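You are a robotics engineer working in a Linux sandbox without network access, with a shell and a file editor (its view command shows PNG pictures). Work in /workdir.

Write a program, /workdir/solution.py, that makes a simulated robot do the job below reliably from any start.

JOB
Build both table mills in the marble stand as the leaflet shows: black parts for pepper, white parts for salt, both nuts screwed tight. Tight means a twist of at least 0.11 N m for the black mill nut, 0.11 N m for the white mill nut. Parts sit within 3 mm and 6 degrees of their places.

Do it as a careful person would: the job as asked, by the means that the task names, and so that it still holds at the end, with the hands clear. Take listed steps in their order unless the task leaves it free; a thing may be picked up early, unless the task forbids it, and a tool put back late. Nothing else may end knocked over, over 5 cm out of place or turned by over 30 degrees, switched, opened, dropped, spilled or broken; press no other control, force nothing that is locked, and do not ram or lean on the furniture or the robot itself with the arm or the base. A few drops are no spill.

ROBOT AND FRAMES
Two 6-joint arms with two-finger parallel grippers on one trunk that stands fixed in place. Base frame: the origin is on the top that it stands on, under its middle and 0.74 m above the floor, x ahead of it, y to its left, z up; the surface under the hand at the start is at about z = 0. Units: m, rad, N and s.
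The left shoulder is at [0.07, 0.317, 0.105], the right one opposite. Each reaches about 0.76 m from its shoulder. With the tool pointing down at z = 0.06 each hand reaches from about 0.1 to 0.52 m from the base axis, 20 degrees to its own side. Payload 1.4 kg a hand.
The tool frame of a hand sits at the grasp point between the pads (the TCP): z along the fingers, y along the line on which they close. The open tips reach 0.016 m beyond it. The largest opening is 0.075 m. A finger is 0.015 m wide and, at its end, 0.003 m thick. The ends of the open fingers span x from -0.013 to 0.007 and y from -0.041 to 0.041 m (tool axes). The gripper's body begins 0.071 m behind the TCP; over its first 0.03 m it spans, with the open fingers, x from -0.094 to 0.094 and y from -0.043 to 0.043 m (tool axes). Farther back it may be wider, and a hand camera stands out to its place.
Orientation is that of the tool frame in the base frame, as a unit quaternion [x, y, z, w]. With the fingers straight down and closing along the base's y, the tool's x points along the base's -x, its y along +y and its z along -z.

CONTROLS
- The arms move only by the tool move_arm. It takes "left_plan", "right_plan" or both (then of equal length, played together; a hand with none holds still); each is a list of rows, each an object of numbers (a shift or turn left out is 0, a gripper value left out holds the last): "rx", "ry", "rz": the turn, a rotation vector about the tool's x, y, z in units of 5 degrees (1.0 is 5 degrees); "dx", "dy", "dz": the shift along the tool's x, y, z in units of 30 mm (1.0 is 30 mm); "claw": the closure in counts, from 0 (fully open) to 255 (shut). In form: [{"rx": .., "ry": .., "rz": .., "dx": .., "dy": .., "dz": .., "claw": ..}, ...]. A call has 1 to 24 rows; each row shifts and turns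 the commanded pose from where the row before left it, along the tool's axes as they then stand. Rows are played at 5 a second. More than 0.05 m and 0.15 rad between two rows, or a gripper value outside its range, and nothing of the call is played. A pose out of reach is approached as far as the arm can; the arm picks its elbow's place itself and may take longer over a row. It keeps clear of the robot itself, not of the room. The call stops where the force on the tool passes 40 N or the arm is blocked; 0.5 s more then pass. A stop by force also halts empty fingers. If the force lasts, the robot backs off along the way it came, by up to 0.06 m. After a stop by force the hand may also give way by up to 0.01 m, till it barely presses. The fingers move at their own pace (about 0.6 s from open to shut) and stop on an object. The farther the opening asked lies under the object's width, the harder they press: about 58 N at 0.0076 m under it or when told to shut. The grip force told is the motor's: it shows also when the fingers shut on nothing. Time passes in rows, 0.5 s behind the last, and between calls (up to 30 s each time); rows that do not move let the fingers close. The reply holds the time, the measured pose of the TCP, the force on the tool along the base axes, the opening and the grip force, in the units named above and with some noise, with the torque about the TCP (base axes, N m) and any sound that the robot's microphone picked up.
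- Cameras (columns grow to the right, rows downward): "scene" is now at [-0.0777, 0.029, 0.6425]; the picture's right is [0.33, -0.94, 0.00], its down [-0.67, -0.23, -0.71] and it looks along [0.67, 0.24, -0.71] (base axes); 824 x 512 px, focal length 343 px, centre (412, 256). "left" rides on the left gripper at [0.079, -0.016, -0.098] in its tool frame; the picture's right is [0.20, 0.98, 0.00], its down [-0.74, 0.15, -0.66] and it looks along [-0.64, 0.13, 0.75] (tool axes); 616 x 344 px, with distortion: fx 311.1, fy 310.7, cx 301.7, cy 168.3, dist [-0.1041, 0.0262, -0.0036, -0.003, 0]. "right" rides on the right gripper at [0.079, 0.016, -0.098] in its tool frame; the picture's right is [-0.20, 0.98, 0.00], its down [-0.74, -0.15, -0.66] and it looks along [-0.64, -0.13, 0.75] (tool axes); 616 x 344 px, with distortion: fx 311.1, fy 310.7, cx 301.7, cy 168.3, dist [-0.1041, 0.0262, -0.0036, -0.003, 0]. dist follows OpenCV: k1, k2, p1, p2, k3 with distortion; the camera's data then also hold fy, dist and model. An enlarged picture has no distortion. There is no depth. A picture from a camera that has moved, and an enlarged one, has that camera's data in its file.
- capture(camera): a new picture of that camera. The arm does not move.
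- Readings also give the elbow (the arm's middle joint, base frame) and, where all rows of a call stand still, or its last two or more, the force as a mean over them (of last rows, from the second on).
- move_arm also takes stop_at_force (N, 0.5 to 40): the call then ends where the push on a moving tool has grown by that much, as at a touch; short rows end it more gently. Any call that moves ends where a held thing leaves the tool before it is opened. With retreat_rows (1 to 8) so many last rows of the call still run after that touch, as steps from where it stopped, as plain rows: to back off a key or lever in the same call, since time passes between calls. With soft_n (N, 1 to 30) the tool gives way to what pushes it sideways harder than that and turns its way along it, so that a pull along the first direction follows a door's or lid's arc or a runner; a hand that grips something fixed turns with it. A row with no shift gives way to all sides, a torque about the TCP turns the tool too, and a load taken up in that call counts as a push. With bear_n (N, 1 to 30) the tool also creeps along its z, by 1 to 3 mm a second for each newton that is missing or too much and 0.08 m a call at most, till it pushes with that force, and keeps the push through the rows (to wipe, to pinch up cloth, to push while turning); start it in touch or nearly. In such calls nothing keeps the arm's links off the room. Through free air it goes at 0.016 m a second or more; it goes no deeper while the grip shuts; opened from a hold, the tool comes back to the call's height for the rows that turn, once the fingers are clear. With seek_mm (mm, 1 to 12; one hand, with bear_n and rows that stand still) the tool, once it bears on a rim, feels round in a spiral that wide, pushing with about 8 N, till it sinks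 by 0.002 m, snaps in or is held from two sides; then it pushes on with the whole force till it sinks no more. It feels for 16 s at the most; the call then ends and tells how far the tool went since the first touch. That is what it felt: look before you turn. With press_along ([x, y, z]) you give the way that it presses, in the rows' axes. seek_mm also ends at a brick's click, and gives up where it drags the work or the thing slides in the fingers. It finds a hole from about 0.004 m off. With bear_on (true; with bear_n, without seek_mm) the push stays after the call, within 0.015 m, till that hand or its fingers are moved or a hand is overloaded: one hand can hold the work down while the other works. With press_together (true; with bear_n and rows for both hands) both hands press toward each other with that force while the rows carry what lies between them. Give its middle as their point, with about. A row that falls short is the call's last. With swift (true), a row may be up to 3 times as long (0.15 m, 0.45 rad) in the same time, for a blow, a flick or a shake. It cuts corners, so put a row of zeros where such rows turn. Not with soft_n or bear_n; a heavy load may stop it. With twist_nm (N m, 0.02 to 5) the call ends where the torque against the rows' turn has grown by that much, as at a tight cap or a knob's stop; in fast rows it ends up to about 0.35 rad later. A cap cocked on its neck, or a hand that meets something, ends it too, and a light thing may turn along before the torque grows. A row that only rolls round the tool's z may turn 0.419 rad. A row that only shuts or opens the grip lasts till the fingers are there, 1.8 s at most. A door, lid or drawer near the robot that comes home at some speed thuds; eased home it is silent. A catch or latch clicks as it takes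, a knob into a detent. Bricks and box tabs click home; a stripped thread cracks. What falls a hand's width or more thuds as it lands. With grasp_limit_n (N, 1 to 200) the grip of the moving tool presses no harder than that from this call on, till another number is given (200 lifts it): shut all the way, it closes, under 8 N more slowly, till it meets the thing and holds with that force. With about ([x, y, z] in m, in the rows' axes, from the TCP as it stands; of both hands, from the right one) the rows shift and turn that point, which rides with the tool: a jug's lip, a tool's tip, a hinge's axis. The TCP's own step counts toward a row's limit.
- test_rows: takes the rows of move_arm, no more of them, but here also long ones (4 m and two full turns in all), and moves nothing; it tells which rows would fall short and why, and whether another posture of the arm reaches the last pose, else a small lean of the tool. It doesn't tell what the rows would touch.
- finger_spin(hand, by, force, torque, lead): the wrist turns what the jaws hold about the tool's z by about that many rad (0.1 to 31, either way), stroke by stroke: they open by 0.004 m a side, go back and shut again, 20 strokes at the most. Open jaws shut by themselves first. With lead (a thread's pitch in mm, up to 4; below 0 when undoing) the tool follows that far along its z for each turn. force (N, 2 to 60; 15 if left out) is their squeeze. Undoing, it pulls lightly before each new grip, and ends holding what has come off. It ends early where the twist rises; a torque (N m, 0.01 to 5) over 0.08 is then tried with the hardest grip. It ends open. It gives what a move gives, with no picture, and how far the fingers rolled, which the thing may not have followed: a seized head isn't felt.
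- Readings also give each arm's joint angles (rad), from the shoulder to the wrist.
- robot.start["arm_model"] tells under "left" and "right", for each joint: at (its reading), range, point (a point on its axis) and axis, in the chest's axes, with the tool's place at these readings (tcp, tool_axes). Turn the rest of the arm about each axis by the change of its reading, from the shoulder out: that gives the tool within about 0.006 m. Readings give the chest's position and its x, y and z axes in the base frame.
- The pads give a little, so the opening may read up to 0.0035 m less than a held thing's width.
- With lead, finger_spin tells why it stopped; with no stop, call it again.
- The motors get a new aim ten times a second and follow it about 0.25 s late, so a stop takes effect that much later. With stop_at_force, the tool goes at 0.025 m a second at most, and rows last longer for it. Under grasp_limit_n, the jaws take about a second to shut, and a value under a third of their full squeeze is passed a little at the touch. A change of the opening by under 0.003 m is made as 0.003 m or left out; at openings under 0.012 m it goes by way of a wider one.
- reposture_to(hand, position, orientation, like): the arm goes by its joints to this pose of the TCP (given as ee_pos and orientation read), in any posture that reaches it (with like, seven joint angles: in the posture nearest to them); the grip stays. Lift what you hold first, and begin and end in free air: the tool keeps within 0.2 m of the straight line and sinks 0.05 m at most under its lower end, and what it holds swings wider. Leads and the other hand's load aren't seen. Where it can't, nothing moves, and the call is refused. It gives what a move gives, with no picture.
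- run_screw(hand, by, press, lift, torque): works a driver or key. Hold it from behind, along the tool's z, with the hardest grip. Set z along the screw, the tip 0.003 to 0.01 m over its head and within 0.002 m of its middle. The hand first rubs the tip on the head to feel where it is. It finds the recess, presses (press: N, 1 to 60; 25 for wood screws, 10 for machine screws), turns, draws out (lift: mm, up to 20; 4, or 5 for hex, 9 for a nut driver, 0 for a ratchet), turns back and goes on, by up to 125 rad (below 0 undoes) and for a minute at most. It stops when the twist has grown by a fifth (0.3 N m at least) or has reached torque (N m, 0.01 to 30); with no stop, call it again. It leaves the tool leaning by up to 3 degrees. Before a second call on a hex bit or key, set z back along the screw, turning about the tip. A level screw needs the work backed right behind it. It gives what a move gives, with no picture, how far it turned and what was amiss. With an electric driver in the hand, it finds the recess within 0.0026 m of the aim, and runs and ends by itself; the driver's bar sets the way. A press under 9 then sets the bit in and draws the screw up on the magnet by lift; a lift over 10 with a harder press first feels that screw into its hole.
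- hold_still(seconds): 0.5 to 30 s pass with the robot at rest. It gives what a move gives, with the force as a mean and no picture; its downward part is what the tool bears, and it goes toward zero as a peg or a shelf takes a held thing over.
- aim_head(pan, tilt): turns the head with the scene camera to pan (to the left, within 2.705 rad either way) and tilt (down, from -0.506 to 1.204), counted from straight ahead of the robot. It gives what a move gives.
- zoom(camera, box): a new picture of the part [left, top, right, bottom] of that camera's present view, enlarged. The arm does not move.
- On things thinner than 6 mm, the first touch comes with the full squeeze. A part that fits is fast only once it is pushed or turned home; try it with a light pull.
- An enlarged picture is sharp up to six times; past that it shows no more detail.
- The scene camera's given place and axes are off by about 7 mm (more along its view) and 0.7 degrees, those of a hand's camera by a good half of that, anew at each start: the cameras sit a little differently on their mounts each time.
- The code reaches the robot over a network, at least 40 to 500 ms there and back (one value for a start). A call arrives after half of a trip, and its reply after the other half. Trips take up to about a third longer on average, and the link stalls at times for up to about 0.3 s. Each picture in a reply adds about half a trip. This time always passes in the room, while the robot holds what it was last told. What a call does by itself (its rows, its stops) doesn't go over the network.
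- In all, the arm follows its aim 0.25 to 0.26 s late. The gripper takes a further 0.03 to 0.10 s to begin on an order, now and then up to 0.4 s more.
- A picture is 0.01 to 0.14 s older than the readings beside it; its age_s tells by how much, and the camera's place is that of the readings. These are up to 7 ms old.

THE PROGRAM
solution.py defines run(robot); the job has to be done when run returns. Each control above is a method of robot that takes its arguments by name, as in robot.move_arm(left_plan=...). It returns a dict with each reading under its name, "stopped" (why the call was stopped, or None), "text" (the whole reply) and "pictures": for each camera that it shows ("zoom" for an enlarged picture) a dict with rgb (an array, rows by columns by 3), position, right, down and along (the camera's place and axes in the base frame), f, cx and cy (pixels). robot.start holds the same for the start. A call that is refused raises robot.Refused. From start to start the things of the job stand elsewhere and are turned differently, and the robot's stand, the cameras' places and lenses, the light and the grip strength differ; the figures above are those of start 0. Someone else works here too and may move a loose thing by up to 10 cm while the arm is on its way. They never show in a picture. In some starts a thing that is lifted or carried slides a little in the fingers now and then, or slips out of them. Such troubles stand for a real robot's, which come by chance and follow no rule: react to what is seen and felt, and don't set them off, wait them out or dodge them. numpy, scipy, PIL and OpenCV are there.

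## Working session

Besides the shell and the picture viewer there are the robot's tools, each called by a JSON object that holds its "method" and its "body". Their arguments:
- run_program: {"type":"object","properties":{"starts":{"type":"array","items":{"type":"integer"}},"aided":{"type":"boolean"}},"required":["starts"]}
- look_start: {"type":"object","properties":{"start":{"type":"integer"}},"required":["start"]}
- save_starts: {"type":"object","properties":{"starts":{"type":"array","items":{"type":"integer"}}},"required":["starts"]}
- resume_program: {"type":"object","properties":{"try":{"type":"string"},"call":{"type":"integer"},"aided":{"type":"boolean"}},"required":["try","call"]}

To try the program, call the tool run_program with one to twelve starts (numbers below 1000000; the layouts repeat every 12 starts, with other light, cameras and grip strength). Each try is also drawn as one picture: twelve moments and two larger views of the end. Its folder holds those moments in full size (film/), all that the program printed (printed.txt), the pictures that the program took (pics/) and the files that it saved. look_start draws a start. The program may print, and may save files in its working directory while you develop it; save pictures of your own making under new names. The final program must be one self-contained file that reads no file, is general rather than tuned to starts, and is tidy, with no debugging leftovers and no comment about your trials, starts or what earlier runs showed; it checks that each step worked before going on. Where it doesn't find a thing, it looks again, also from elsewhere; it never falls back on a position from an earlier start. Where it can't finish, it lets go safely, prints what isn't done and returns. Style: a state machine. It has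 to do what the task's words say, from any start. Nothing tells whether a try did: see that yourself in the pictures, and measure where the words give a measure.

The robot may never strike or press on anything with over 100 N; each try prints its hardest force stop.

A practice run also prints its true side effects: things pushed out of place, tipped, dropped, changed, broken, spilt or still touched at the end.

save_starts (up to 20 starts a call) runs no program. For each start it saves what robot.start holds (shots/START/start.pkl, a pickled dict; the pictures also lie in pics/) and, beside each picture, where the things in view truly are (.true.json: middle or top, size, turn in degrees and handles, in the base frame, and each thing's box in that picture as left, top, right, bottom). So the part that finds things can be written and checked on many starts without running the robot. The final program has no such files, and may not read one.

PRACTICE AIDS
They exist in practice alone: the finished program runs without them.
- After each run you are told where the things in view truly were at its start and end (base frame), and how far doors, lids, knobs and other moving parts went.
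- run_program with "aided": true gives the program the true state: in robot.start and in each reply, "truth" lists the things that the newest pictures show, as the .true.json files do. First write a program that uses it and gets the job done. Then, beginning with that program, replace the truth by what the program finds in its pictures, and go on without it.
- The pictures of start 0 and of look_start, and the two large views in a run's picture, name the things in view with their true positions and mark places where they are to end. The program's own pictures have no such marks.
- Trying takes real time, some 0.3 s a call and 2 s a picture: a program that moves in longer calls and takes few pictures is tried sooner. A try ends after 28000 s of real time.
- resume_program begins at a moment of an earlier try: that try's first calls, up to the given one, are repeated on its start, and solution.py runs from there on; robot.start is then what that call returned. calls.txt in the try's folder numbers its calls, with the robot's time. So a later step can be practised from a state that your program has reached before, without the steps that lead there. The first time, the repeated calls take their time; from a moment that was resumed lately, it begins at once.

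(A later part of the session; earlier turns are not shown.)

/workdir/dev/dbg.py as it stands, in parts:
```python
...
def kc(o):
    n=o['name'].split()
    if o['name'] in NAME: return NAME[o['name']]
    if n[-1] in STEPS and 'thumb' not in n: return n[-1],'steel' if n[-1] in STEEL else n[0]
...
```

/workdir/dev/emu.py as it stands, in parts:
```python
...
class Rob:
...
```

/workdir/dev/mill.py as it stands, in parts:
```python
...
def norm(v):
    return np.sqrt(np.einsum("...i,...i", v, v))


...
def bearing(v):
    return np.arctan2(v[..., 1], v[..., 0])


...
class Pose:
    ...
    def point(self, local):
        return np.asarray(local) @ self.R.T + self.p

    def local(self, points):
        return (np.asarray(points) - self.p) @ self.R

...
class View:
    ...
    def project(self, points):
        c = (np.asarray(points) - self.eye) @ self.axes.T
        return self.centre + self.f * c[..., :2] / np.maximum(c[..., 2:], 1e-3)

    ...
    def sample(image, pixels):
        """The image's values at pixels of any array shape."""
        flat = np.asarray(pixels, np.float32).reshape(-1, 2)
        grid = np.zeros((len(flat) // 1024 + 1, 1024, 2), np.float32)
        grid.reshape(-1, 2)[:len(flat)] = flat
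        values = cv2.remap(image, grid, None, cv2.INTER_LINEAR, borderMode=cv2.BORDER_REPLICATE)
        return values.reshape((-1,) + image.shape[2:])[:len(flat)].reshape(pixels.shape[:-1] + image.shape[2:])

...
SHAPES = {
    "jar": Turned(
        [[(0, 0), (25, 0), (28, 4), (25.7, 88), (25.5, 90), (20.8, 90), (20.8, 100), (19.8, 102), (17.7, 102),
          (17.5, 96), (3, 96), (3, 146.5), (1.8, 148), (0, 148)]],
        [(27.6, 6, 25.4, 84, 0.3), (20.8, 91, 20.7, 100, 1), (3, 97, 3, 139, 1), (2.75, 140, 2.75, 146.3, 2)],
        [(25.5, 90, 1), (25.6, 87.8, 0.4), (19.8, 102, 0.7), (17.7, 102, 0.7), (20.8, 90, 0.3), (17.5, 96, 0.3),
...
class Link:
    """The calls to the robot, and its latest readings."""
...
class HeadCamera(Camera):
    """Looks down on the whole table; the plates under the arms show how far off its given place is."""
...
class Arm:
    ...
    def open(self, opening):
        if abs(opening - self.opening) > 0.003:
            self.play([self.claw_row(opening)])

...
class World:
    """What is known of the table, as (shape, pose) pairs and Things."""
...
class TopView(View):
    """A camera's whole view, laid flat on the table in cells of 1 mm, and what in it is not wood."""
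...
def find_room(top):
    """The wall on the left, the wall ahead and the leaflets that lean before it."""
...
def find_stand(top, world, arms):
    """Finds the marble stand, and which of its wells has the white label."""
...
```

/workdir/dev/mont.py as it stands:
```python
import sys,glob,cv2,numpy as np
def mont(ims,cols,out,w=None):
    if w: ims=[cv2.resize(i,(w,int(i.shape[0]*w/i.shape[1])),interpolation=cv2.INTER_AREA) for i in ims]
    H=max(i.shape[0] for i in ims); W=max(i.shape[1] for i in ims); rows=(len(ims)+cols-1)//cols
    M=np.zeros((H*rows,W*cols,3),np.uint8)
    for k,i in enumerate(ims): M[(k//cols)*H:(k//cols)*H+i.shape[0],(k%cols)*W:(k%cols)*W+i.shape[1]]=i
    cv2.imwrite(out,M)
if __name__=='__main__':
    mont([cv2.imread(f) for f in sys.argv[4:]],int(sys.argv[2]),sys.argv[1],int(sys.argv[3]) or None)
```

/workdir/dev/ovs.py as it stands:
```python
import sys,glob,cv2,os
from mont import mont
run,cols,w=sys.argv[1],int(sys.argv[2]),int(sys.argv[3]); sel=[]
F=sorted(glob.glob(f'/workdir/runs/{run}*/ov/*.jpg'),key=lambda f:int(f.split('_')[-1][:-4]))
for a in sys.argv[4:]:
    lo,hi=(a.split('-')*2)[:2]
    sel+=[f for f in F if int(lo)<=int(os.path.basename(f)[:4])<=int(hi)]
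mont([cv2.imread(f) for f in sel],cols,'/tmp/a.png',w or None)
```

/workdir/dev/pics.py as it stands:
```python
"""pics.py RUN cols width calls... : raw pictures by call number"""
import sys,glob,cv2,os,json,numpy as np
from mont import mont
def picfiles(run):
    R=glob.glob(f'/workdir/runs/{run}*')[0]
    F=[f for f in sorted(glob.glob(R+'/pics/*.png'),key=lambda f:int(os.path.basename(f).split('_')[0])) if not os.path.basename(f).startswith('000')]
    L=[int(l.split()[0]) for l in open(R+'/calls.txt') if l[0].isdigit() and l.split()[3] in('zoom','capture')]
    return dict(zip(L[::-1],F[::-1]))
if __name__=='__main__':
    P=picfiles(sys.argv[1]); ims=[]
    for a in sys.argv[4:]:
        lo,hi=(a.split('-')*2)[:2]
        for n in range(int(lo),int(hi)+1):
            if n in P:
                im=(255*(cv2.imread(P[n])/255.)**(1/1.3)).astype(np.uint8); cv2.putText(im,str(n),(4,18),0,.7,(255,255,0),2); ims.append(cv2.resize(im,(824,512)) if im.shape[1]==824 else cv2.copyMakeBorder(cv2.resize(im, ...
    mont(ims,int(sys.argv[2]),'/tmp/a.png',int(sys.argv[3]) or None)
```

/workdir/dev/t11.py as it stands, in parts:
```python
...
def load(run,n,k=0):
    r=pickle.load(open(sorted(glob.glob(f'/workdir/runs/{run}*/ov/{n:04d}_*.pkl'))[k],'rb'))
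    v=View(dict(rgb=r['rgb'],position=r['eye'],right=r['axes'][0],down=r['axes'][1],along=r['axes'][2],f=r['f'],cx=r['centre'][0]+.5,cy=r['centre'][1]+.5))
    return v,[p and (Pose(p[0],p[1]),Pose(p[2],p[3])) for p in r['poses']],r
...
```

```bash
cd /workdir; for s in 1 3; do ls -l --time-style=full-iso runs/017_start$s/ov/*.jpg | awk '{print $7,$9}' | sed -n '1p;$p'; done; grep -v "look\|grip \|stand \[" runs/017_start1/printed.txt | cut -c1-170 | head -90
```

```text
07:58:03.717672805 runs/017_start1/ov/0046_0.jpg
08:19:40.934010776 runs/017_start1/ov/1150_308.jpg
07:58:05.541776799 runs/017_start3/ov/0044_0.jpg
08:08:41.940340987 runs/017_start3/ov/0573_132.jpg
[2 t0 cpu0] WAKE
[15 t13 cpu1] SURVEY
[43 t13 cpu9] PICK left black jar [242.6  67.4  74. ]  lean 0.5
    recog 46 jar+1.0:0.75/0.83 jar+1.0:0.74/0.82 pale 0.33 off [ 0.8  9.9 -8.5]
[55 t37 cpu10] DELIVER
      64 G [-5.6  2.2 41.4] 2.0 true [-5.9  1.7 42.   2. ]  r[-5.3 -0.2 42.2]0.95/0.79 s[-5.2  2.8 42.3]0.68/0.55 e[-5.4 -1.1 38.3]
      68 G [ 1.   0.9 25.4] 1.3 true [ 1.1  0.7 26.   1. ]  r[ 1.3 -1.  26.3]0.96/0.66 s[ 1.3  1.2 26.2]0.66/0.56 e[ 1.7  0.5 25.5]
      72 G [-1.  -1.8 20.7] 0.5 true [-0.9 -2.3 21.   1. ]  r[-0.7 -3.3 21.5]0.97/0.66 s[-0.6 -1.5 21.6]0.65/0.56 e[-0.8 -1.8 21. ]
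      76 G [-0.5 -1.6 20. ] 0.3 true [-0.9 -2.3 21.   0. ]  r[-0.3 -3.1 20.7]0.97/0.64 s[-0.1 -1.4 20.9]0.65/0.55 e[-0.6 -0.4 19.9]
      80 G [ 1.3  1.  19.8] 0.4 true [ 1.1  0.7 20.   1. ]  r[ 1.5 -0.3 20.4]0.96/0.66 s[ 1.6  1.3 20.6]0.67/0.55 e[ 1.2  0.9 19.9]
      84 G [-0.1  0.7 17.5] 0.2 true [ 0.1  0.7 18.   0. ]  r[ 0.1 -0.4 18.1]0.96/0.65 s[ 0.3  1.1 18.3]0.64/0.54 e[ 0.1  0.1 17.3]
      88 G [-0.3  0.3 17.5] 0.3 true [-0.9 -0.3 18.   1. ]  r[-0.2 -0.8 18. ]0.96/0.64 s[-0.   0.6 18.2]0.64/0.55 e[-0.4  0.  17.4]
      92 G [-0.1 -0.7 17.6] 0.3 true [ 0.1 -1.3 18.   1. ]  r[ 0.  -1.9 18.1]0.96/0.64 s[ 0.2 -0.4 18.4]0.64/0.56 e[-0.2 -0.8 17.5]
      96 G [ 0.5 -0.7 11.4] 0.7 true [ 1.1 -1.3 11.   1. ]  r[ 0.4  0.4 10.8]0.93/0.66 s[ 0.8 -0.6 11.3]0.64/0.50 e[ 1.3 -0.3 10.1]
      100 G [-1.  -1.1  1.3] 2.8 true [ 0.1 -1.3  0.   0. ]  r[-1.  -0.7  0.9]0.93/0.66 s[-0.9 -1.   1.1]0.63/0.52 e[ 0.3 -0.4  0.2]
      104 G [-0.  -0.3  0.2] 0.4 true [ 0.1 -0.3  0.   0. ]  r[-0.1 -0.3  0.2]0.94/0.77 s[ 0.2 -0.5  0.7]0.64/0.80
the black jar is in the pepper mill
[107 t74 cpu16] PICK right white jar [147.6 179.   74. ]  lean 0.5
    recog 110 jar+1.0:0.79/0.87 jar+1.0:0.79/0.87 pale 1.93 off [-16.3   6.3  14.4]
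[123 t91 cpu18] DELIVER
      stop 126 row 6 (right hand): the force on t [-0.4 -0.6 -2.5]
[128 t99 cpu19] SURVEY
[152 t103 cpu25] PICK left white jar [219.7  -8.5  74. ]  lean 0.5
    recog 155 jar+1.0:0.82/0.90 jar+1.0:0.82/0.90 pale 1.71 off [-2.4  7.6 -6.3]
[168 t126 cpu26] DELIVER
      no mill in scene 178
      178 G [-2.5 -7.4 33.5] 3.2 true [-8.1 -2.2 37.   2. ]  r[-1.1 -4.3 32. ]0.54/0.71 e[-4.4 -7.4 33. ]
      no mill in scene 184
      184 G [ 0.1  3.1 24.6] 1.4 true [-5.1  5.8 29.   4. ]  r[ 1.2  5.9 23.3]0.54/0.71 e[ 0.8  1.8 24.5]
      no mill in scene 190
      190 G [-0.9  2.1 21.1] 0.8 true [-5.1  4.8 25.   5. ]  r[-0.2  3.8 20.4]0.54/0.72 e[ 0.2  1.3 21.3]
      no mill in scene 196
      196 G [ 0.9  1.4 21.3] 0.4 true [-4.1  3.8 25.   5. ]  r[ 2.2  4.8 19.6]0.56/0.72 e[ 0.5  0.4 20.6]
      no mill in scene 202
      202 G [ 0.1  1.6 20.1] 0.9 true [-4.1  1.8 22.   5. ]  r[ 3.3 10.  15.6]0.55/0.80 e[-0.1 -0.5 18.9]
      no mill in scene 208
      208 G [-0.7 -0.8 12.5] 1.6 true [-4.1  0.8 20.   5. ]  r[-2.2 -5.1 15.3]0.55/0.78 e[ 0.3  0.6 17.2]
      no mill in scene 214
      214 G [ 2.4  2.1 21.1] 0.2 true [-2.1  0.8 24.   6. ]  r[ 5.1  9.5 17.2]0.54/0.82 e[ 0.9 -0.  16.8]
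      no mill in scene 220
      220 G [ 0.2  1.1 19.1] 0.3 true [-5.1 -1.2 22.   6. ]  r[ 2.7  8.  15.5]0.54/0.82 e[ 0.4 -0.5 18.8]
      no mill in scene 226
      226 G [-0.5  0.7  6. ] 0.4 true [-4.1 -2.2 11.   6. ]  r[0.  2.1 5.4]0.54/0.79 e[-0.2  0.5  7.8]
      no mill in scene 232
      232 G [-2.1  0.8 -0.3] 0.4 true [-6.1 -2.2  4.   6. ]  r[-1.6  2.1 -1. ]0.55/0.79 e[-2.  -0.  -0.3]
      no mill in scene 238
      238 G [ 2.6  1.1 -4. ] 5.6 true [0.9 0.8 0.  0. ]  r[ 5.   8.3 -6.8]0.54/0.80
deliver: the jar does not sit right in the salt mill
[238 t165 cpu39] RECOVER
[239 t168 cpu39] SURVEY
[271 t178 cpu47] PICK left white jar [328.8 450.9  74. ]  lean 0.5
    recog 274 jar+1.0:0.78/0.85 jar+1.0:0.77/0.85 pale 1.31 off [ -6.9 -20.7   8. ]
[285 t201 cpu48] DELIVER
      no mill in scene 294
      294 G [ 1.3 -0.1 49.8] 2.5 true [-5.1  5.8 42.   2. ]  r[ 4.   5.2 47.3]0.56/0.69 e[-1.8  0.  39.4]
      no mill in scene 300
      300 G [-3.8 -1.2 21.1] 2.6 true [-7.1  5.8 18.   3. ]  r[-6.6 -7.6 23.4]0.54/0.72 e[-1.   0.8 25.4]
      no mill in scene 306
      306 G [-1.3 -2.8 21.4] 1.1 true [-3.1  5.8 18.   4. ]  r[-3.5 -7.6 23.2]0.57/0.80 e[-0.2 -1.6 21. ]
      no mill in scene 312
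      312 G [ 0.2 -1.3 20.7] 0.9 true [-1.1  7.8 17.   4. ]  r[-1.6 -5.1 22.3]0.58/0.81 e[ 1.1 -0.2 20.5]
      stop 313 row 5 : the force on the tool chan [-1.2 -1.7  0.7]
      no mill in scene 318
      318 G [ 5.8  2.5 19.2] 3.3 true [ 4.9 11.8 15.   3. ]  r[ 3.9 -1.5 21.2]0.58/0.82 e[ 5.8  2.8 18.6]
      no mill in scene 324
      324 G [ 1.9 -0.4 22.6] 5.7 true [ 1.9  9.8 18.   4. ]  r[ 0.6 -3.4 24. ]0.60/0.84 e[ 2.9 -0.2 22.8]
      no mill in scene 330
      330 G [-1.2 -2.2 22.1] 1.2 true [-2.1  8.8 17.   4. ]  r[-2.8 -5.3 23.4]0.62/0.80 e[-0.9 -1.1 20.8]
      no mill in scene 336
      336 G [-0.5 -0.  21.8] 0.5 true [-1.1 10.8 16.   4. ]  r[-2.  -3.1 23. ]0.61/0.81 e[-0.1  1.  21.7]
      no mill in scene 342
      342 G [-0.7 -0.3 21.2] 0.4 true [-0.1 11.8 16.   4. ]  r[-1.8 -2.6 22.2]0.61/0.82 e[-0.3  0.3 20.8]
      no mill in scene 348
      348 G [ 1.4  1.4 20.9] 1.6 true [ 1.9 12.8 16.   4. ]  r[ 0.3 -0.8 22. ]0.61/0.86 e[ 1.1  1.3 20.7]
      no mill in scene 354
      354 G [8.4 8.9 6.1] 5.4 true [11.9 20.8 16.   4. ]  r[7.7 7.1 8. ]0.56/0.74 e[12.1  7.7 19.3]
      no mill in scene 360
      360 G [ 9.8  8.7 18.7] 1.4 true [ 8.9 17.8 15.   3. ]  r[ 9.3  7.4 20.1]0.50/0.75 e[5.7 6.7 5.2]
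      no mill in scene 366
      366 G [ 5.1  4.6 20.4] 2.4 true [ 4.9 14.8 15.   3. ]  r[ 3.2  1.  21.8]0.60/0.70 e[ 6.4  5.6 19.5]
      stop 367 row 4 : the force on the tool chan [-0.9 -0.4 -1.6]
      no mill in scene 372
      372 G [ 6.3  5.1 20.1] 2.6 true [ 6.9 15.8 15.   3. ]  r[ 4.7  1.6 21.8]0.60/0.69 e[ 6.4  6.6 20.8]
      no mill in scene 378
      378 G [ 0.6  0.8 21.3] 5.7 true [ 0.9 12.8 16.   5. ]  r[-1.  -2.7 22.8]0.62/0.81 e[ 1.3  0.9 21.6]
      no mill in scene 384
      384 G [17.8 13.4 23. ] 5.0 true [16.9 22.8 15.   3. ]  r[20.  17.7 22.3]0.57/0.67 e[15.7 12.  17.7]
      no mill in scene 390
      390 G [15.5 11.5 21.4] 3.3 true [12.9 20.8 15.   2. ]  r[15.2 11.2 21.9]0.58/0.68 e[15.2 11.2 23.9]
      no mill in scene 396
```

```bash
cd /workdir/dev; python ovs.py 017_start3 4 450 477-492; cp /tmp/a.png /tmp/b.png;  python ovs.py 017_start1 3 600 63-64 178 184 294 354
```

```text
(no output)
```

View /tmp/b.png

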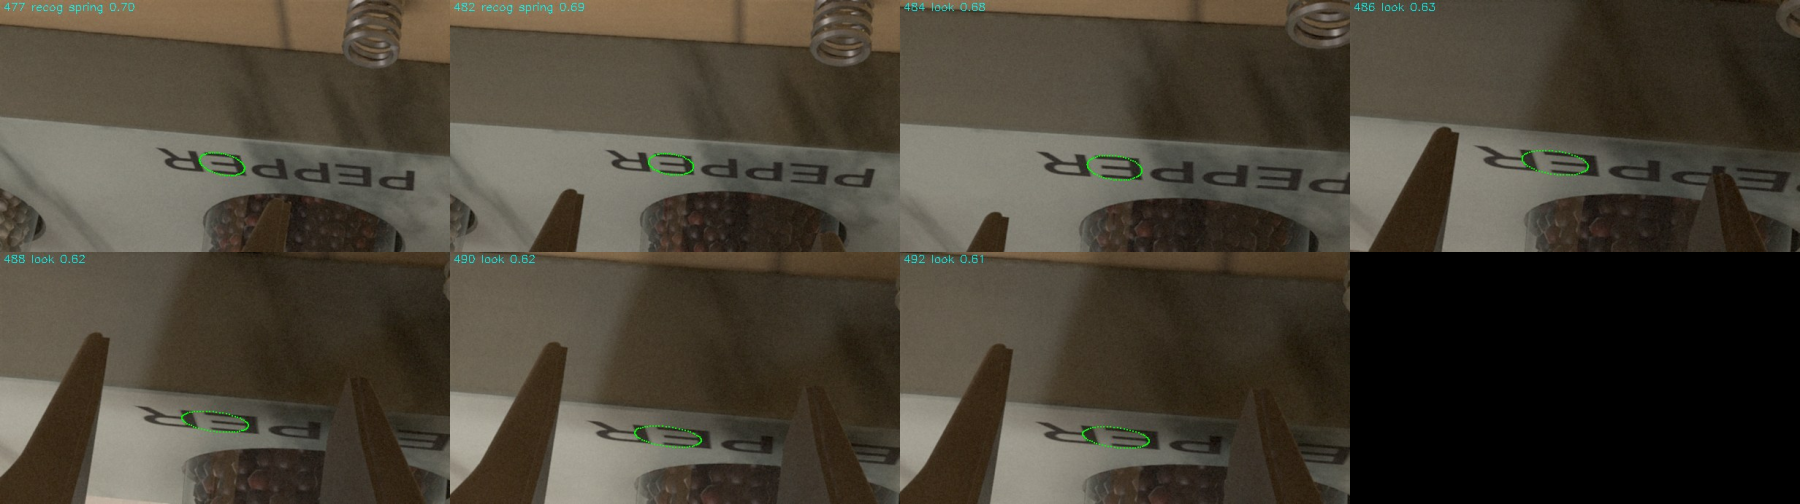

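View /tmp/a.png

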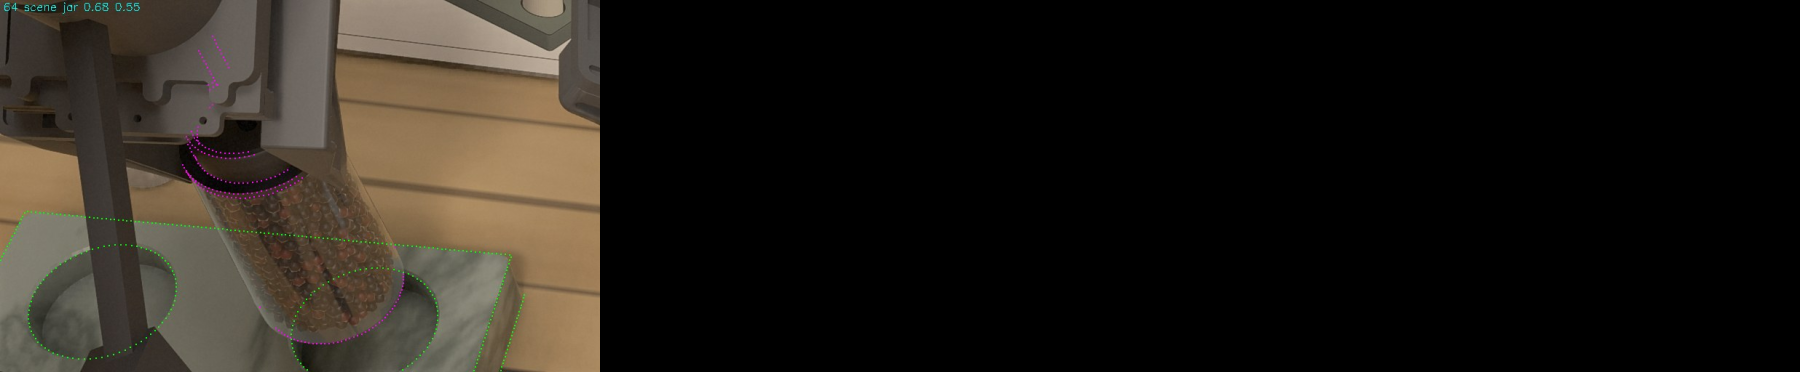

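```bash
cd /workdir/dev; cat > t14.py <<'E'
import glob,pickle,sys,numpy as np
from mill import *
import dbg
np.set_printoptions(precision=1,suppress=True)
for run in sys.argv[1:]:
    print(run)
    for f in sorted(glob.glob(f'/workdir/runs/{run}*/ov/*.pkl')):
        r=pickle.load(open(f,'rb'))
        if not r['txt'].startswith('recog') or not r['truth']: continue
        kind=r['txt'].split()[1]; P=r['poses'][0]; mid=P[2]+P[3][:,2]*SHAPES[kind].height/2
        C=[np.array(o['centre']) for o in r['truth'] if dbg.kc(o) and dbg.kc(o)[0]==kind]
        if not C: continue
        c=min(C,key=lambda c:norm(c-mid)); a,b=(mid-r['eye'])@r['axes'].T,(c-r['eye'])@r['axes'].T
        print('  ',f[-12:-4],r['txt'],'eye',r['eye']*1000,'yaw',np.degrees(bearing(r['axes'][2])).round(),'deg',np.degrees(a[:2]/a[2]-b[:2]/b[2]),'depth',round((a[2]-b[2])*1000,1),round(b[2]*1000))
E
python t14.py 016 017_start3 017_start1 | awk 'NR<32 || (NR>40 && NR<62)'; ls /workdir/runs/017_start1/ov | sed -n 20,60p | tr '\n' ' '
```

```text
016
   v/0053_0 recog jar 0.76 eye [ 369.  -155.8  205.7] yaw 11.0 deg [-1.6 -3.2] depth -1.3 192
   v/0096_5 recog jar 0.73 eye [142.7 171.3 204.9] yaw -68.0 deg [ 2.  -1.4] depth -1.6 199
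   /0136_24 recog jar 0.78 eye [195.2 170.5 196.3] yaw -31.0 deg [ 1.9 -0.9] depth 1.6 200
   /0189_52 recog spring 0.79 eye [184.6 324.  164. ] yaw 111.0 deg [ 1.2 -0.2] depth -3.4 199
   /0233_70 recog spring 0.78 eye [366.3 443.9 165.5] yaw -24.0 deg [ 0.1 -1.3] depth 1.8 198
   /0269_85 recog ring 0.87 eye [248.2 372.1 164.4] yaw 45.0 deg [ 0.9 -1.2] depth 1.6 195
   0318_107 recog ring 0.95 eye [435.3 580.4 119.3] yaw -33.0 deg [-0.6 -1.2] depth 2.7 198
   0363_128 recog cone 0.79 eye [185.9 367.  162.9] yaw 50.0 deg [ 0.8 -1.3] depth -2.8 196
   0400_142 recog cone 0.76 eye [337.5 553.6 164.6] yaw -49.0 deg [-0.9 -1. ] depth -4.0 199
   0510_187 recog crown 0.76 eye [315.7 121.5 178.6] yaw -4.0 deg [ 1.1 -0.5] depth 0.9 194
   0556_207 recog crown 0.80 eye [342.6  77.8 173. ] yaw -22.0 deg [ 0.9 -0.6] depth 1.2 193
   0603_227 recog nut 0.76 eye [362.8 428.3 158.5] yaw 39.0 deg [ 0.4 -1. ] depth 0.8 192
017_start3
   v/0044_0 recog jar 0.65 eye [280.8 124.9 206. ] yaw -35.0 deg [ 0.4 -0.4] depth 0.4 195
   /0106_35 recog jar 0.79 eye [ 79.6 198.4 204.4] yaw -38.0 deg [ 0.7 -0.3] depth 0.2 199
   /0163_66 recog spring 0.71 eye [129.1 394.5 141.1] yaw -4.0 deg [-8.6  7.5] depth -2.8 201
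   /0168_67 recog spring 0.71 eye [118.  367.5 113.6] yaw -4.0 deg [-10.8   6.1] depth 5.4 192
   /0205_73 recog spring 0.63 eye [122.  370.9 130.7] yaw 3.0 deg [-2.2  7.2] depth 0.5 200
   /0240_78 recog spring 0.70 eye [129.1 392.3 140.2] yaw -3.0 deg [-8.8  7.4] depth -3.4 200
   /0245_79 recog spring 0.70 eye [141.9 259.3 121.8] yaw 31.0 deg [-13.6   2. ] depth -11.3 210
   /0281_84 recog spring 0.70 eye [121.6 381.8 131.5] yaw 1.0 deg [-9.4  6.6] depth -2.7 201
   /0286_85 recog spring 0.72 eye [140.1 251.9 116.1] yaw 32.0 deg [-13.4   1.6] depth -15.5 212
   /0319_89 recog spring 0.72 eye [121.6 391.5 128.9] yaw -2.0 deg [-9.4  6.7] depth -4.1 200
   /0324_90 recog spring 0.72 eye [153.  238.7 121.9] yaw 39.0 deg [-13.4   1. ] depth -18.2 216
   /0362_96 recog spring 0.70 eye [122.3 381.8 131. ] yaw 1.0 deg [-10.1   6.5] depth -3.8 200
   /0367_97 recog spring 0.72 eye [117.7 363.3 111.2] yaw -5.0 deg [-11.   6.] depth 5.3 191
   0404_103 recog spring 0.66 eye [121.2 363.8 129. ] yaw 5.0 deg [ 0.  -1.1] depth 4.3 200
   0439_109 recog spring 0.70 eye [130.9 387.1 137.6] yaw -3.0 deg [-9.8  7.3] depth -3.2 197
   0444_110 recog spring 0.65 eye [146.1 264.8 130.3] yaw 30.0 deg [-13.    2.6] depth -13.0 210
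   0477_114 recog spring 0.70 eye [122.7 383.7 131.2] yaw 0.0 deg [-9.4  6.7] depth -2.6 199
   /0274_72 recog jar 0.78 eye [174.4 389.1 207.5] yaw 25.0 deg [-3.  -1.6] depth -0.1 185
   0470_120 recog jar 0.83 eye [107.2 114.8 202.7] yaw -50.0 deg [ 1.9 -3. ] depth -5.7 206
   0658_168 recog jar 0.69 eye [194.4 380.5 207.2] yaw 38.0 deg [-2.6 -0.4] depth 28.3 173
   0705_174 recog jar 0.69 eye [218.4 354.1 207.3] yaw 52.0 deg [-1.8 -1.2] depth 22.0 173
   0820_208 recog jar 0.75 eye [194.2 343.6 208.6] yaw 42.0 deg [-1.9 -2.4] depth -1.8 189
   0945_248 recog spring 0.73 eye [ 25.6 386.4 164.6] yaw 45.0 deg [-4.5  0.1] depth -5.2 208
   0981_252 recog spring 0.79 eye [278.4  84.8 156.6] yaw 53.0 deg [1.7 1.3] depth 11.6 202
   0986_253 recog spring 0.72 eye [  6.4 480.2 169.1] yaw 11.0 deg [-4.2  5.3] depth 0.1 211
   0991_254 recog spring 0.70 eye [273.6 119.7 169.1] yaw 43.0 deg [-0.2  1.7] depth 1.7 195
   0996_255 recog spring 0.79 eye [ -8.8 489.3 118.3] yaw 2.0 deg [-2.5  3.7] depth 9.5 190
   1001_256 recog spring 0.69 eye [  9.3 502.2 145.5] yaw -4.0 deg [-3.4  3.5] depth 13.7 192
   1006_257 recog spring 0.85 eye [305.3 186.9 199.2] yaw 14.0 deg [ 0.3 -1.4] depth -8.4 193
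   1011_258 recog spring 0.90 eye [423.8 343.2 168.1] yaw -107.0 deg [-1.1  0.9] depth 0.7 210
   1141_305 recog spring 0.76 eye [128.4 125.1 164.6] yaw -60.0 deg [1.4 0.1] depth -13.5 210
   1146_306 recog spring 0.80 eye [ 14.2 459.7 164. ] yaw 17.0 deg [-4.  2.] depth -16.4 205
0067_9.pkl 0068_10.jpg 0068_10.pkl 0070_11.jpg 0070_11.pkl 0071_12.jpg 0071_12.pkl 0072_13.jpg 0072_13.pkl 0074_14.jpg 0074_14.pkl 0075_15.jpg 0075_15.pkl 0076_16.jpg 0076_16.pkl 0078_17.jpg 0078_17.pkl 0079_18.jpg 0079_18.pkl 0080_19.jpg 0080_19.pkl 0082_20.jpg 0082_20.pkl 0083_21.jpg 0083_21.pkl 0084_22.jpg 0084_22.pkl 0086_23.jpg 0086_23.pkl 0087_24.jpg 0087_24.pkl 0088_25.jpg 0088_25.pkl 0090_26.jpg 0090_26.pkl 0091_27.jpg 0091_27.pkl 0092_28.jpg 0092_28.pkl 0094_29.jpg 0094_29.pkl 
```

```bash
cd /workdir/dev; python ovs.py 017_start1 4 450 945-951 981-1013 1141-1150; cp /tmp/a.png /tmp/b.png;  python pics.py 017_start1 3 600 171-178 289-291
```

```text
(no output)
```

View /tmp/b.png

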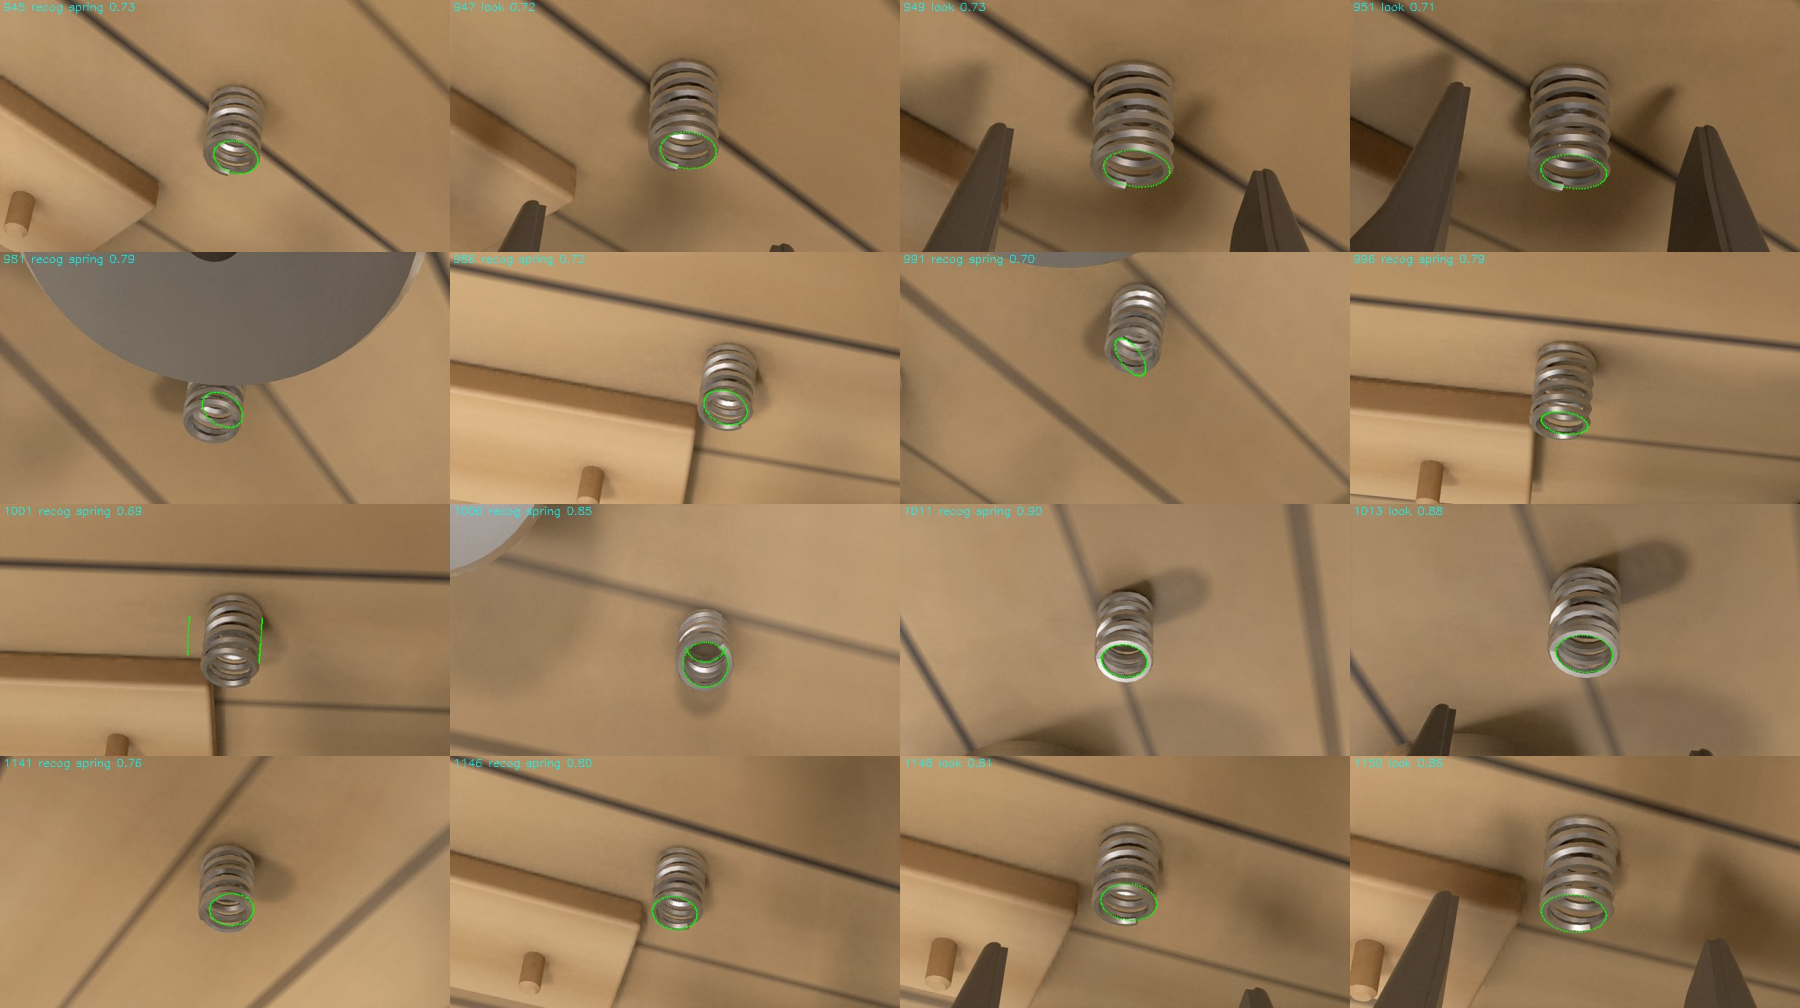

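View /tmp/a.png

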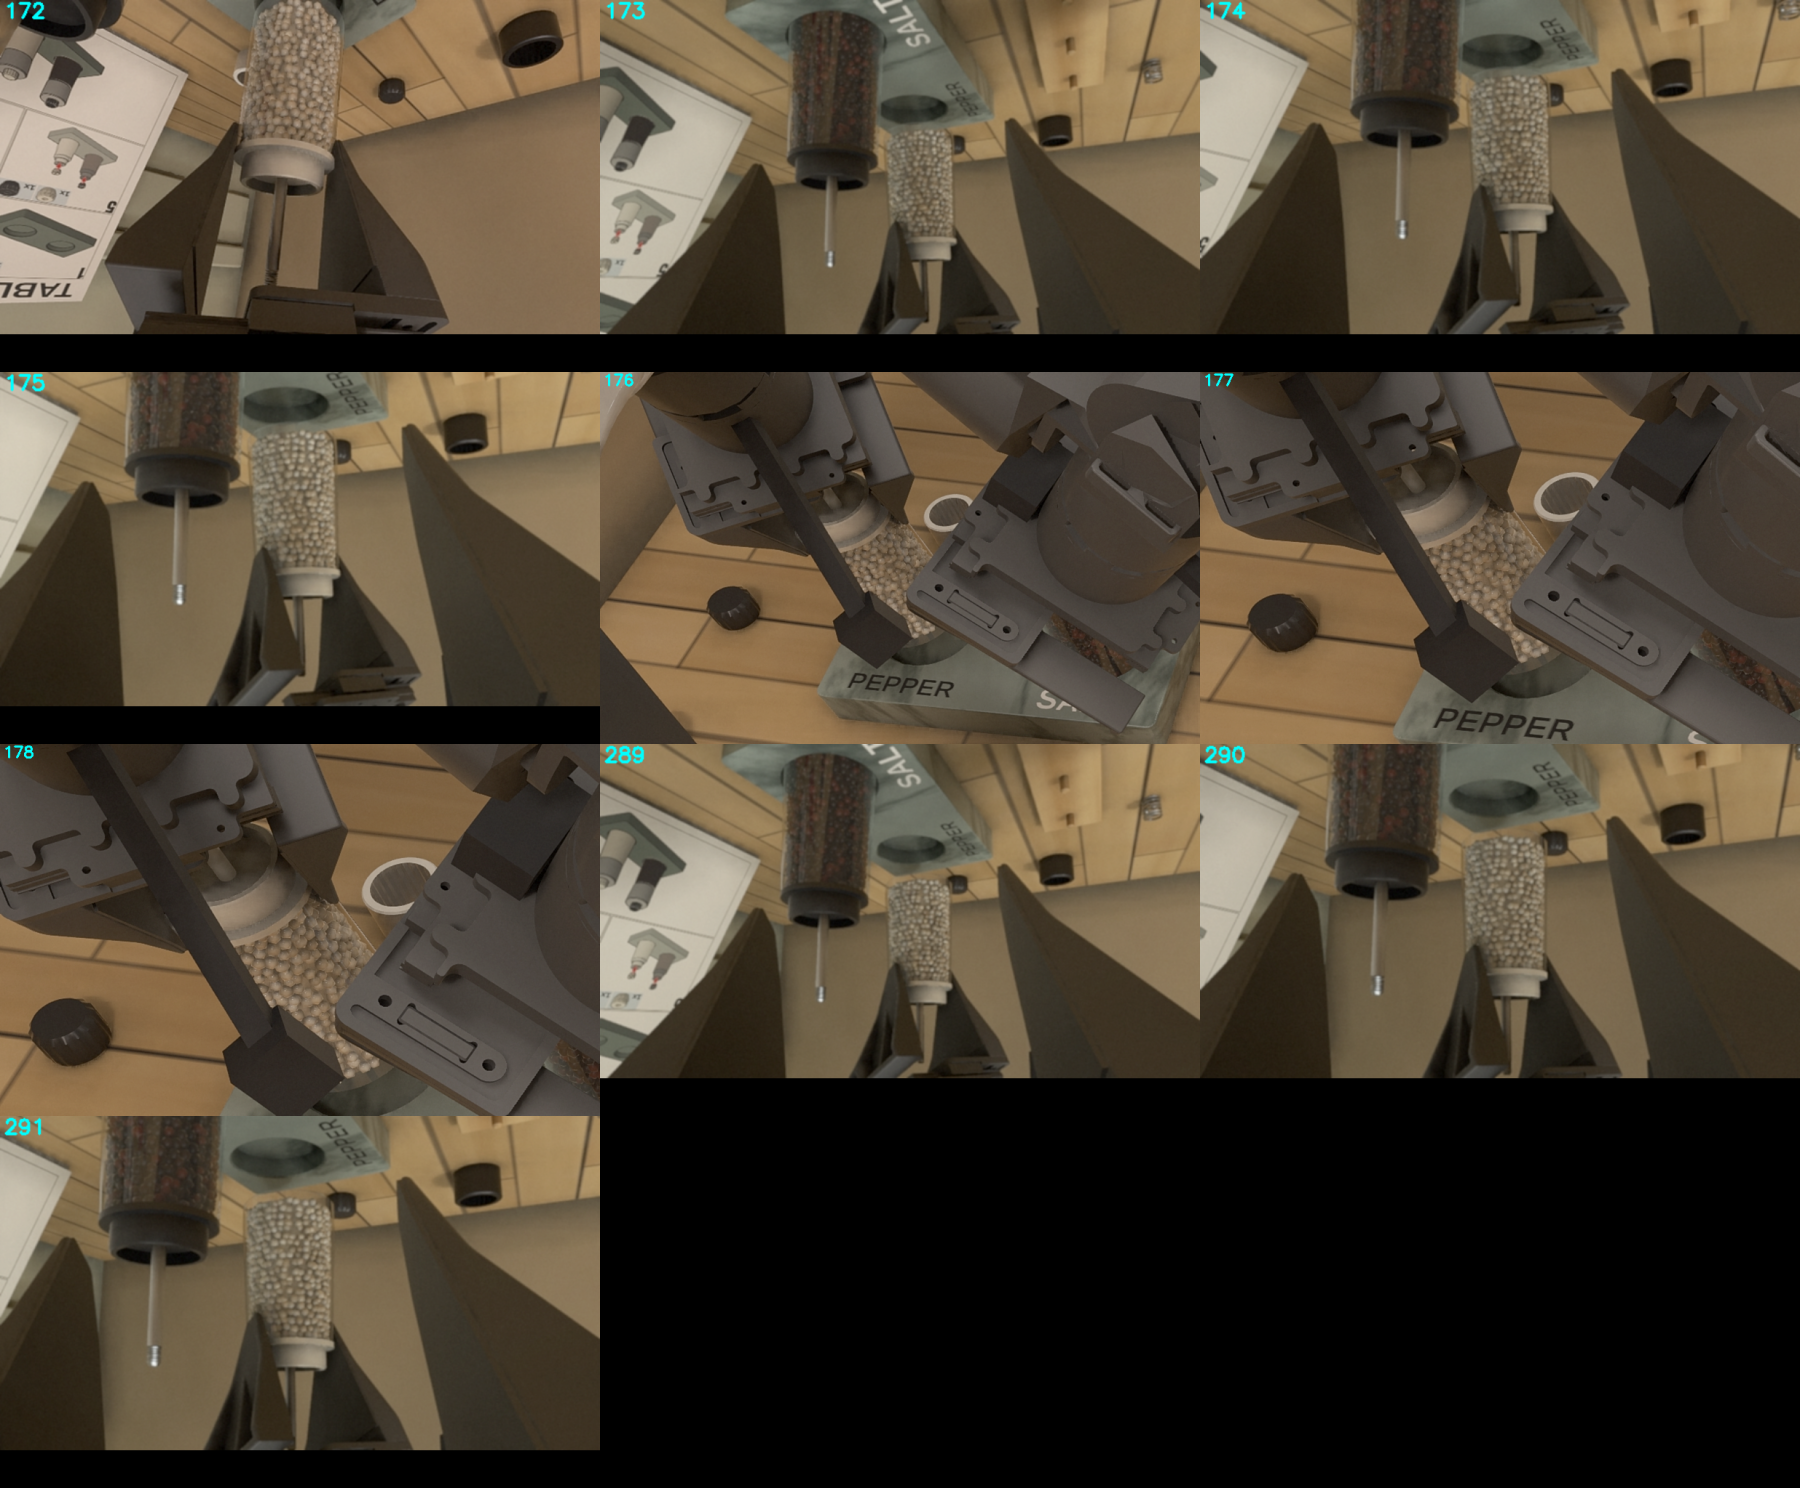

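```bash
cd /workdir/dev; cat t8.py; cat emu.py | head -60; python ovs.py 017_start1 3 600 175 181 291; ls /workdir/runs/017_start1/pics | head -40 | tr '\n' ' '
```

```text
from emu import *
import sys
from dbg import kc
for s in map(int,sys.argv[1:]):
    t0=time.time(); r=Rob(s); L=Link(r); h=HeadCamera(L); w=World(); top=TopView(h,3)
    arms=[Arm(L,'left',1),Arm(L,'right',-1)]; B=[a.body(.85) for a in arms]
    w.room=find_room(top); find_stand(top,w,B)
    sv=Survey(h,top,w,B,.01,lambda t:True)
    w.board=find_board(top,h,sv.hidden)
    T=sv.run(w.wanted()); w.clutter=sv.clutter([])
    st=[o for o in truth(s) if 'marble' in o['name']][0]
    print(s,'stand',(w.stand.p[:2]-st['centre'][:2])*1000,'board',w.board and w.board.p,round(time.time()-t0,1),'lack',less(w.wanted(),T))
    tr=[o for o in truth(s) if kc(o)]; txt=[]
    for t in T:
        o=min(tr,key=lambda o:norm(t.middle-o['centre'])); d=norm(t.middle-o['centre'])*1000
        ok=kc(o)==(t.kind,t.colour) and d<15 and abs(np.degrees(np.arccos(t.pose.axis[2]))-o['tilt'])<20
        txt.append(f"{t.kind[:2]}{t.colour[0]}{t.score:.2f}"+('' if ok else f'<<BAD {t.middle} {t.pose.axis} {d:.0f}>>'))
    print('    ',' '.join(txt))
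from vt import *
import functools
@functools.lru_cache(2)
def mosaic(s):
    R=[rec(f'013_start{s}',n) for n in range(18,54)]
    M=np.vstack([np.hstack([R[j*6+i]['pic']['rgb'] for i in range(6)]) for j in range(6)])
    return M,rec(f'013_start{s}',8)['pic'],[rec(f'013_start{s}',n) for n in range(9,18)]
def truth(s):
    T={}
    for n in range(8,18):
        for o in rec(f'013_start{s}',n)['truth']: T[o['name'],tuple(o['centre'])]=o
    import lay
    for o in lay.layout(s%12): T[o['name'],tuple(o['centre'])]=o
    return list(T.values())
class Rob:
    class Refused(Exception): pass
    def __init__(o,s):
        o.s=s; o.M,o.P,o.T=mosaic(s); o.n=0
        o.start=dict(pickle.load(open(f'/workdir/shots/{s%12}/start.pkl','rb'))); o.start.update(rec(f'013_start{s}',8)['state']); o.start['pictures']=dict(o.start['pictures'],scene=o.P)
        for h,n in(('left',3),('right',7)):
            r=rec(f'013_start{s}',n); o.start['pictures'][h]=dict(o.start['pictures'][h],**{k:r['pic'][k] for k in('position','right','down','along')})
    def aim_head(o,**k): return {}
    def capture(o,camera): return {'pictures':{camera:o.start['pictures'][camera]}}
    def zoom(o,camera,box):
        o.n+=1
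        for t in o.T:
            if np.abs(np.array(t['box'])-box).max()<1: return {'pictures':{'zoom':t['pic']}}
        l,t,r,b=np.round(np.array(box)*6).astype(int); k=824*6/(r-l)
        P=dict(o.P,rgb=cv2.resize(o.M[t:b,l:r],(824,512),interpolation=cv2.INTER_AREA),f=o.P['f']*k,cx=(o.P['cx']-l/6)*k,cy=(o.P['cy']-t/6)*k)
        return {'pictures':{'zoom':P}}
if __name__=='__main__':
    for n in (9,10,18,19,25): r=rec('013_start12',n); print(r['box'],{k:v for k,v in r['pic'].items() if k in('f','cx','cy')})
    print({k:v for k,v in rec('013_start12',8)['pic'].items() if k in('f','cx','cy')})
    ims=[]
    for s in (12,15,18,19,20,21):
        h=HeadCamera(Link(Rob(s)),'scene')
        for nm in('spring','ring','cone','nut'):
            L=[o for o in truth(s) if nm in o['name'].split()[-1]][:3 if nm=='nut' else 2]
            for o in (L+L)[:3 if nm=='nut' else 2]:
                v=h.look(o['centre'],.01); u=np.clip(v.project(o['centre']).astype(int),70,v.size.astype(int)-70)
                ims.append(cv2.resize((255*(v.rgb[u[1]-70:u[1]+70,u[0]-70:u[0]+70,::-1]/255)**.75).astype(np.uint8),None,fx=1.5,fy=1.5,interpolation=cv2.INTER_CUBIC))
    mont(ims,9,'/tmp/a.png')
000_left.json 000_left.png 000_right.json 000_right.png 000_scene.json 000_scene.png 001_left.json 001_left.png 002_right.json 002_right.png 005_zoom.json 005_zoom.png 008_zoom.json 008_zoom.png 011_zoom.json 011_zoom.png 014_zoom.json 014_zoom.png 016_scene.json 016_scene.png 017_zoom.json 017_zoom.png 018_zoom.json 018_zoom.png 019_zoom.json 019_zoom.png 020_zoom.json 020_zoom.png 021_zoom.json 021_zoom.png 022_zoom.json 022_zoom.png 023_zoom.json 023_zoom.png 024_zoom.json 024_zoom.png 025_zoom.json 025_zoom.png 026_zoom.json 026_zoom.png 
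```

View /tmp/a.png

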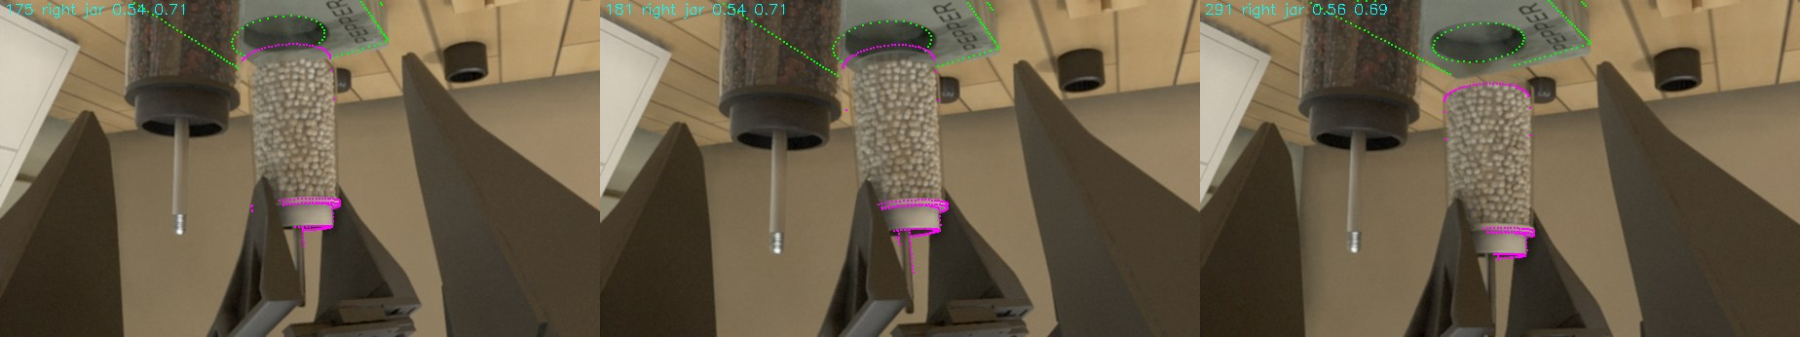

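```bash
cd /workdir/dev; cat > rep.py <<'E'
import glob,json,os,cv2,numpy as np
from mill import *
def picture(f):
    d=json.load(open(f[:-4]+'.json')); d['rgb']=cv2.imread(f)[:,:,::-1].copy(); return d
class Replay:
    """gives a run's pictures in order, from its first scene capture on"""
    class Refused(Exception): pass
    def __init__(o,run):
        F=sorted(glob.glob(f'/workdir/runs/{run}/pics/*.png'),key=lambda f:int(os.path.basename(f).split('_')[0]))
        i=[k for k,f in enumerate(F) if f.endswith('scene.png') and not os.path.basename(f).startswith('000')][0]
        o.F=F[i:]; o.start={}
    def aim_head(o,**k): return {}
    def capture(o,camera): return {'pictures':{camera:picture(o.F.pop(0))}}
    def zoom(o,camera,box): return {'pictures':{'zoom':picture(o.F.pop(0))}}
E
cat ../runs/017_start1/pics/017_zoom.json | head -c 600; cat > t15.py <<'E'
from rep import *
import emu
from mont import mont
ims=[]
for s in ['017_start1','017_start3','016_start0']+list(range(12,24)):
    h=HeadCamera(Link(Replay(s) if isinstance(s,str) else emu.Rob(s))); w=World(); top=TopView(h,3)
    w.room=find_room(top); find_stand(top,w,[])
    g=np.mgrid[0.05:-0.05:100j,-0.105:0.105:210j,0:0:1j].reshape(3,100,210)[[1,0,2]].transpose(1,2,0)+(0,0,.026)
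    px=top.project(w.stand.point(g)); a=top.sample(top.rgb,px); l=top.sample(top.light,px)
    im=np.vstack([(255*(a[60:,:,::-1]/255)**.7),np.repeat(np.clip(l[60:,:,None]*150,0,255),3,2)]).astype(np.uint8); im=cv2.resize(im,None,fx=2,fy=2)
    cv2.putText(im,f'{s} pep x{w.stand.local(w.mills[0].well)[0]:.2f}',(4,14),0,.5,(255,255,0)); ims.append(im)
mont(ims,4,'/tmp/a.png')
E
python t15.py
```

```text
{"position": [-0.0866, 0.011, 0.625], "right": [0.1484, -0.9889, 0.0], "down": [-0.8313, -0.1247, -0.5416], "along": [0.5357, 0.0804, -0.8406], "f": 727.6, "cx": 363.2, "cy": 72.5, "age_s": 0.03}
```

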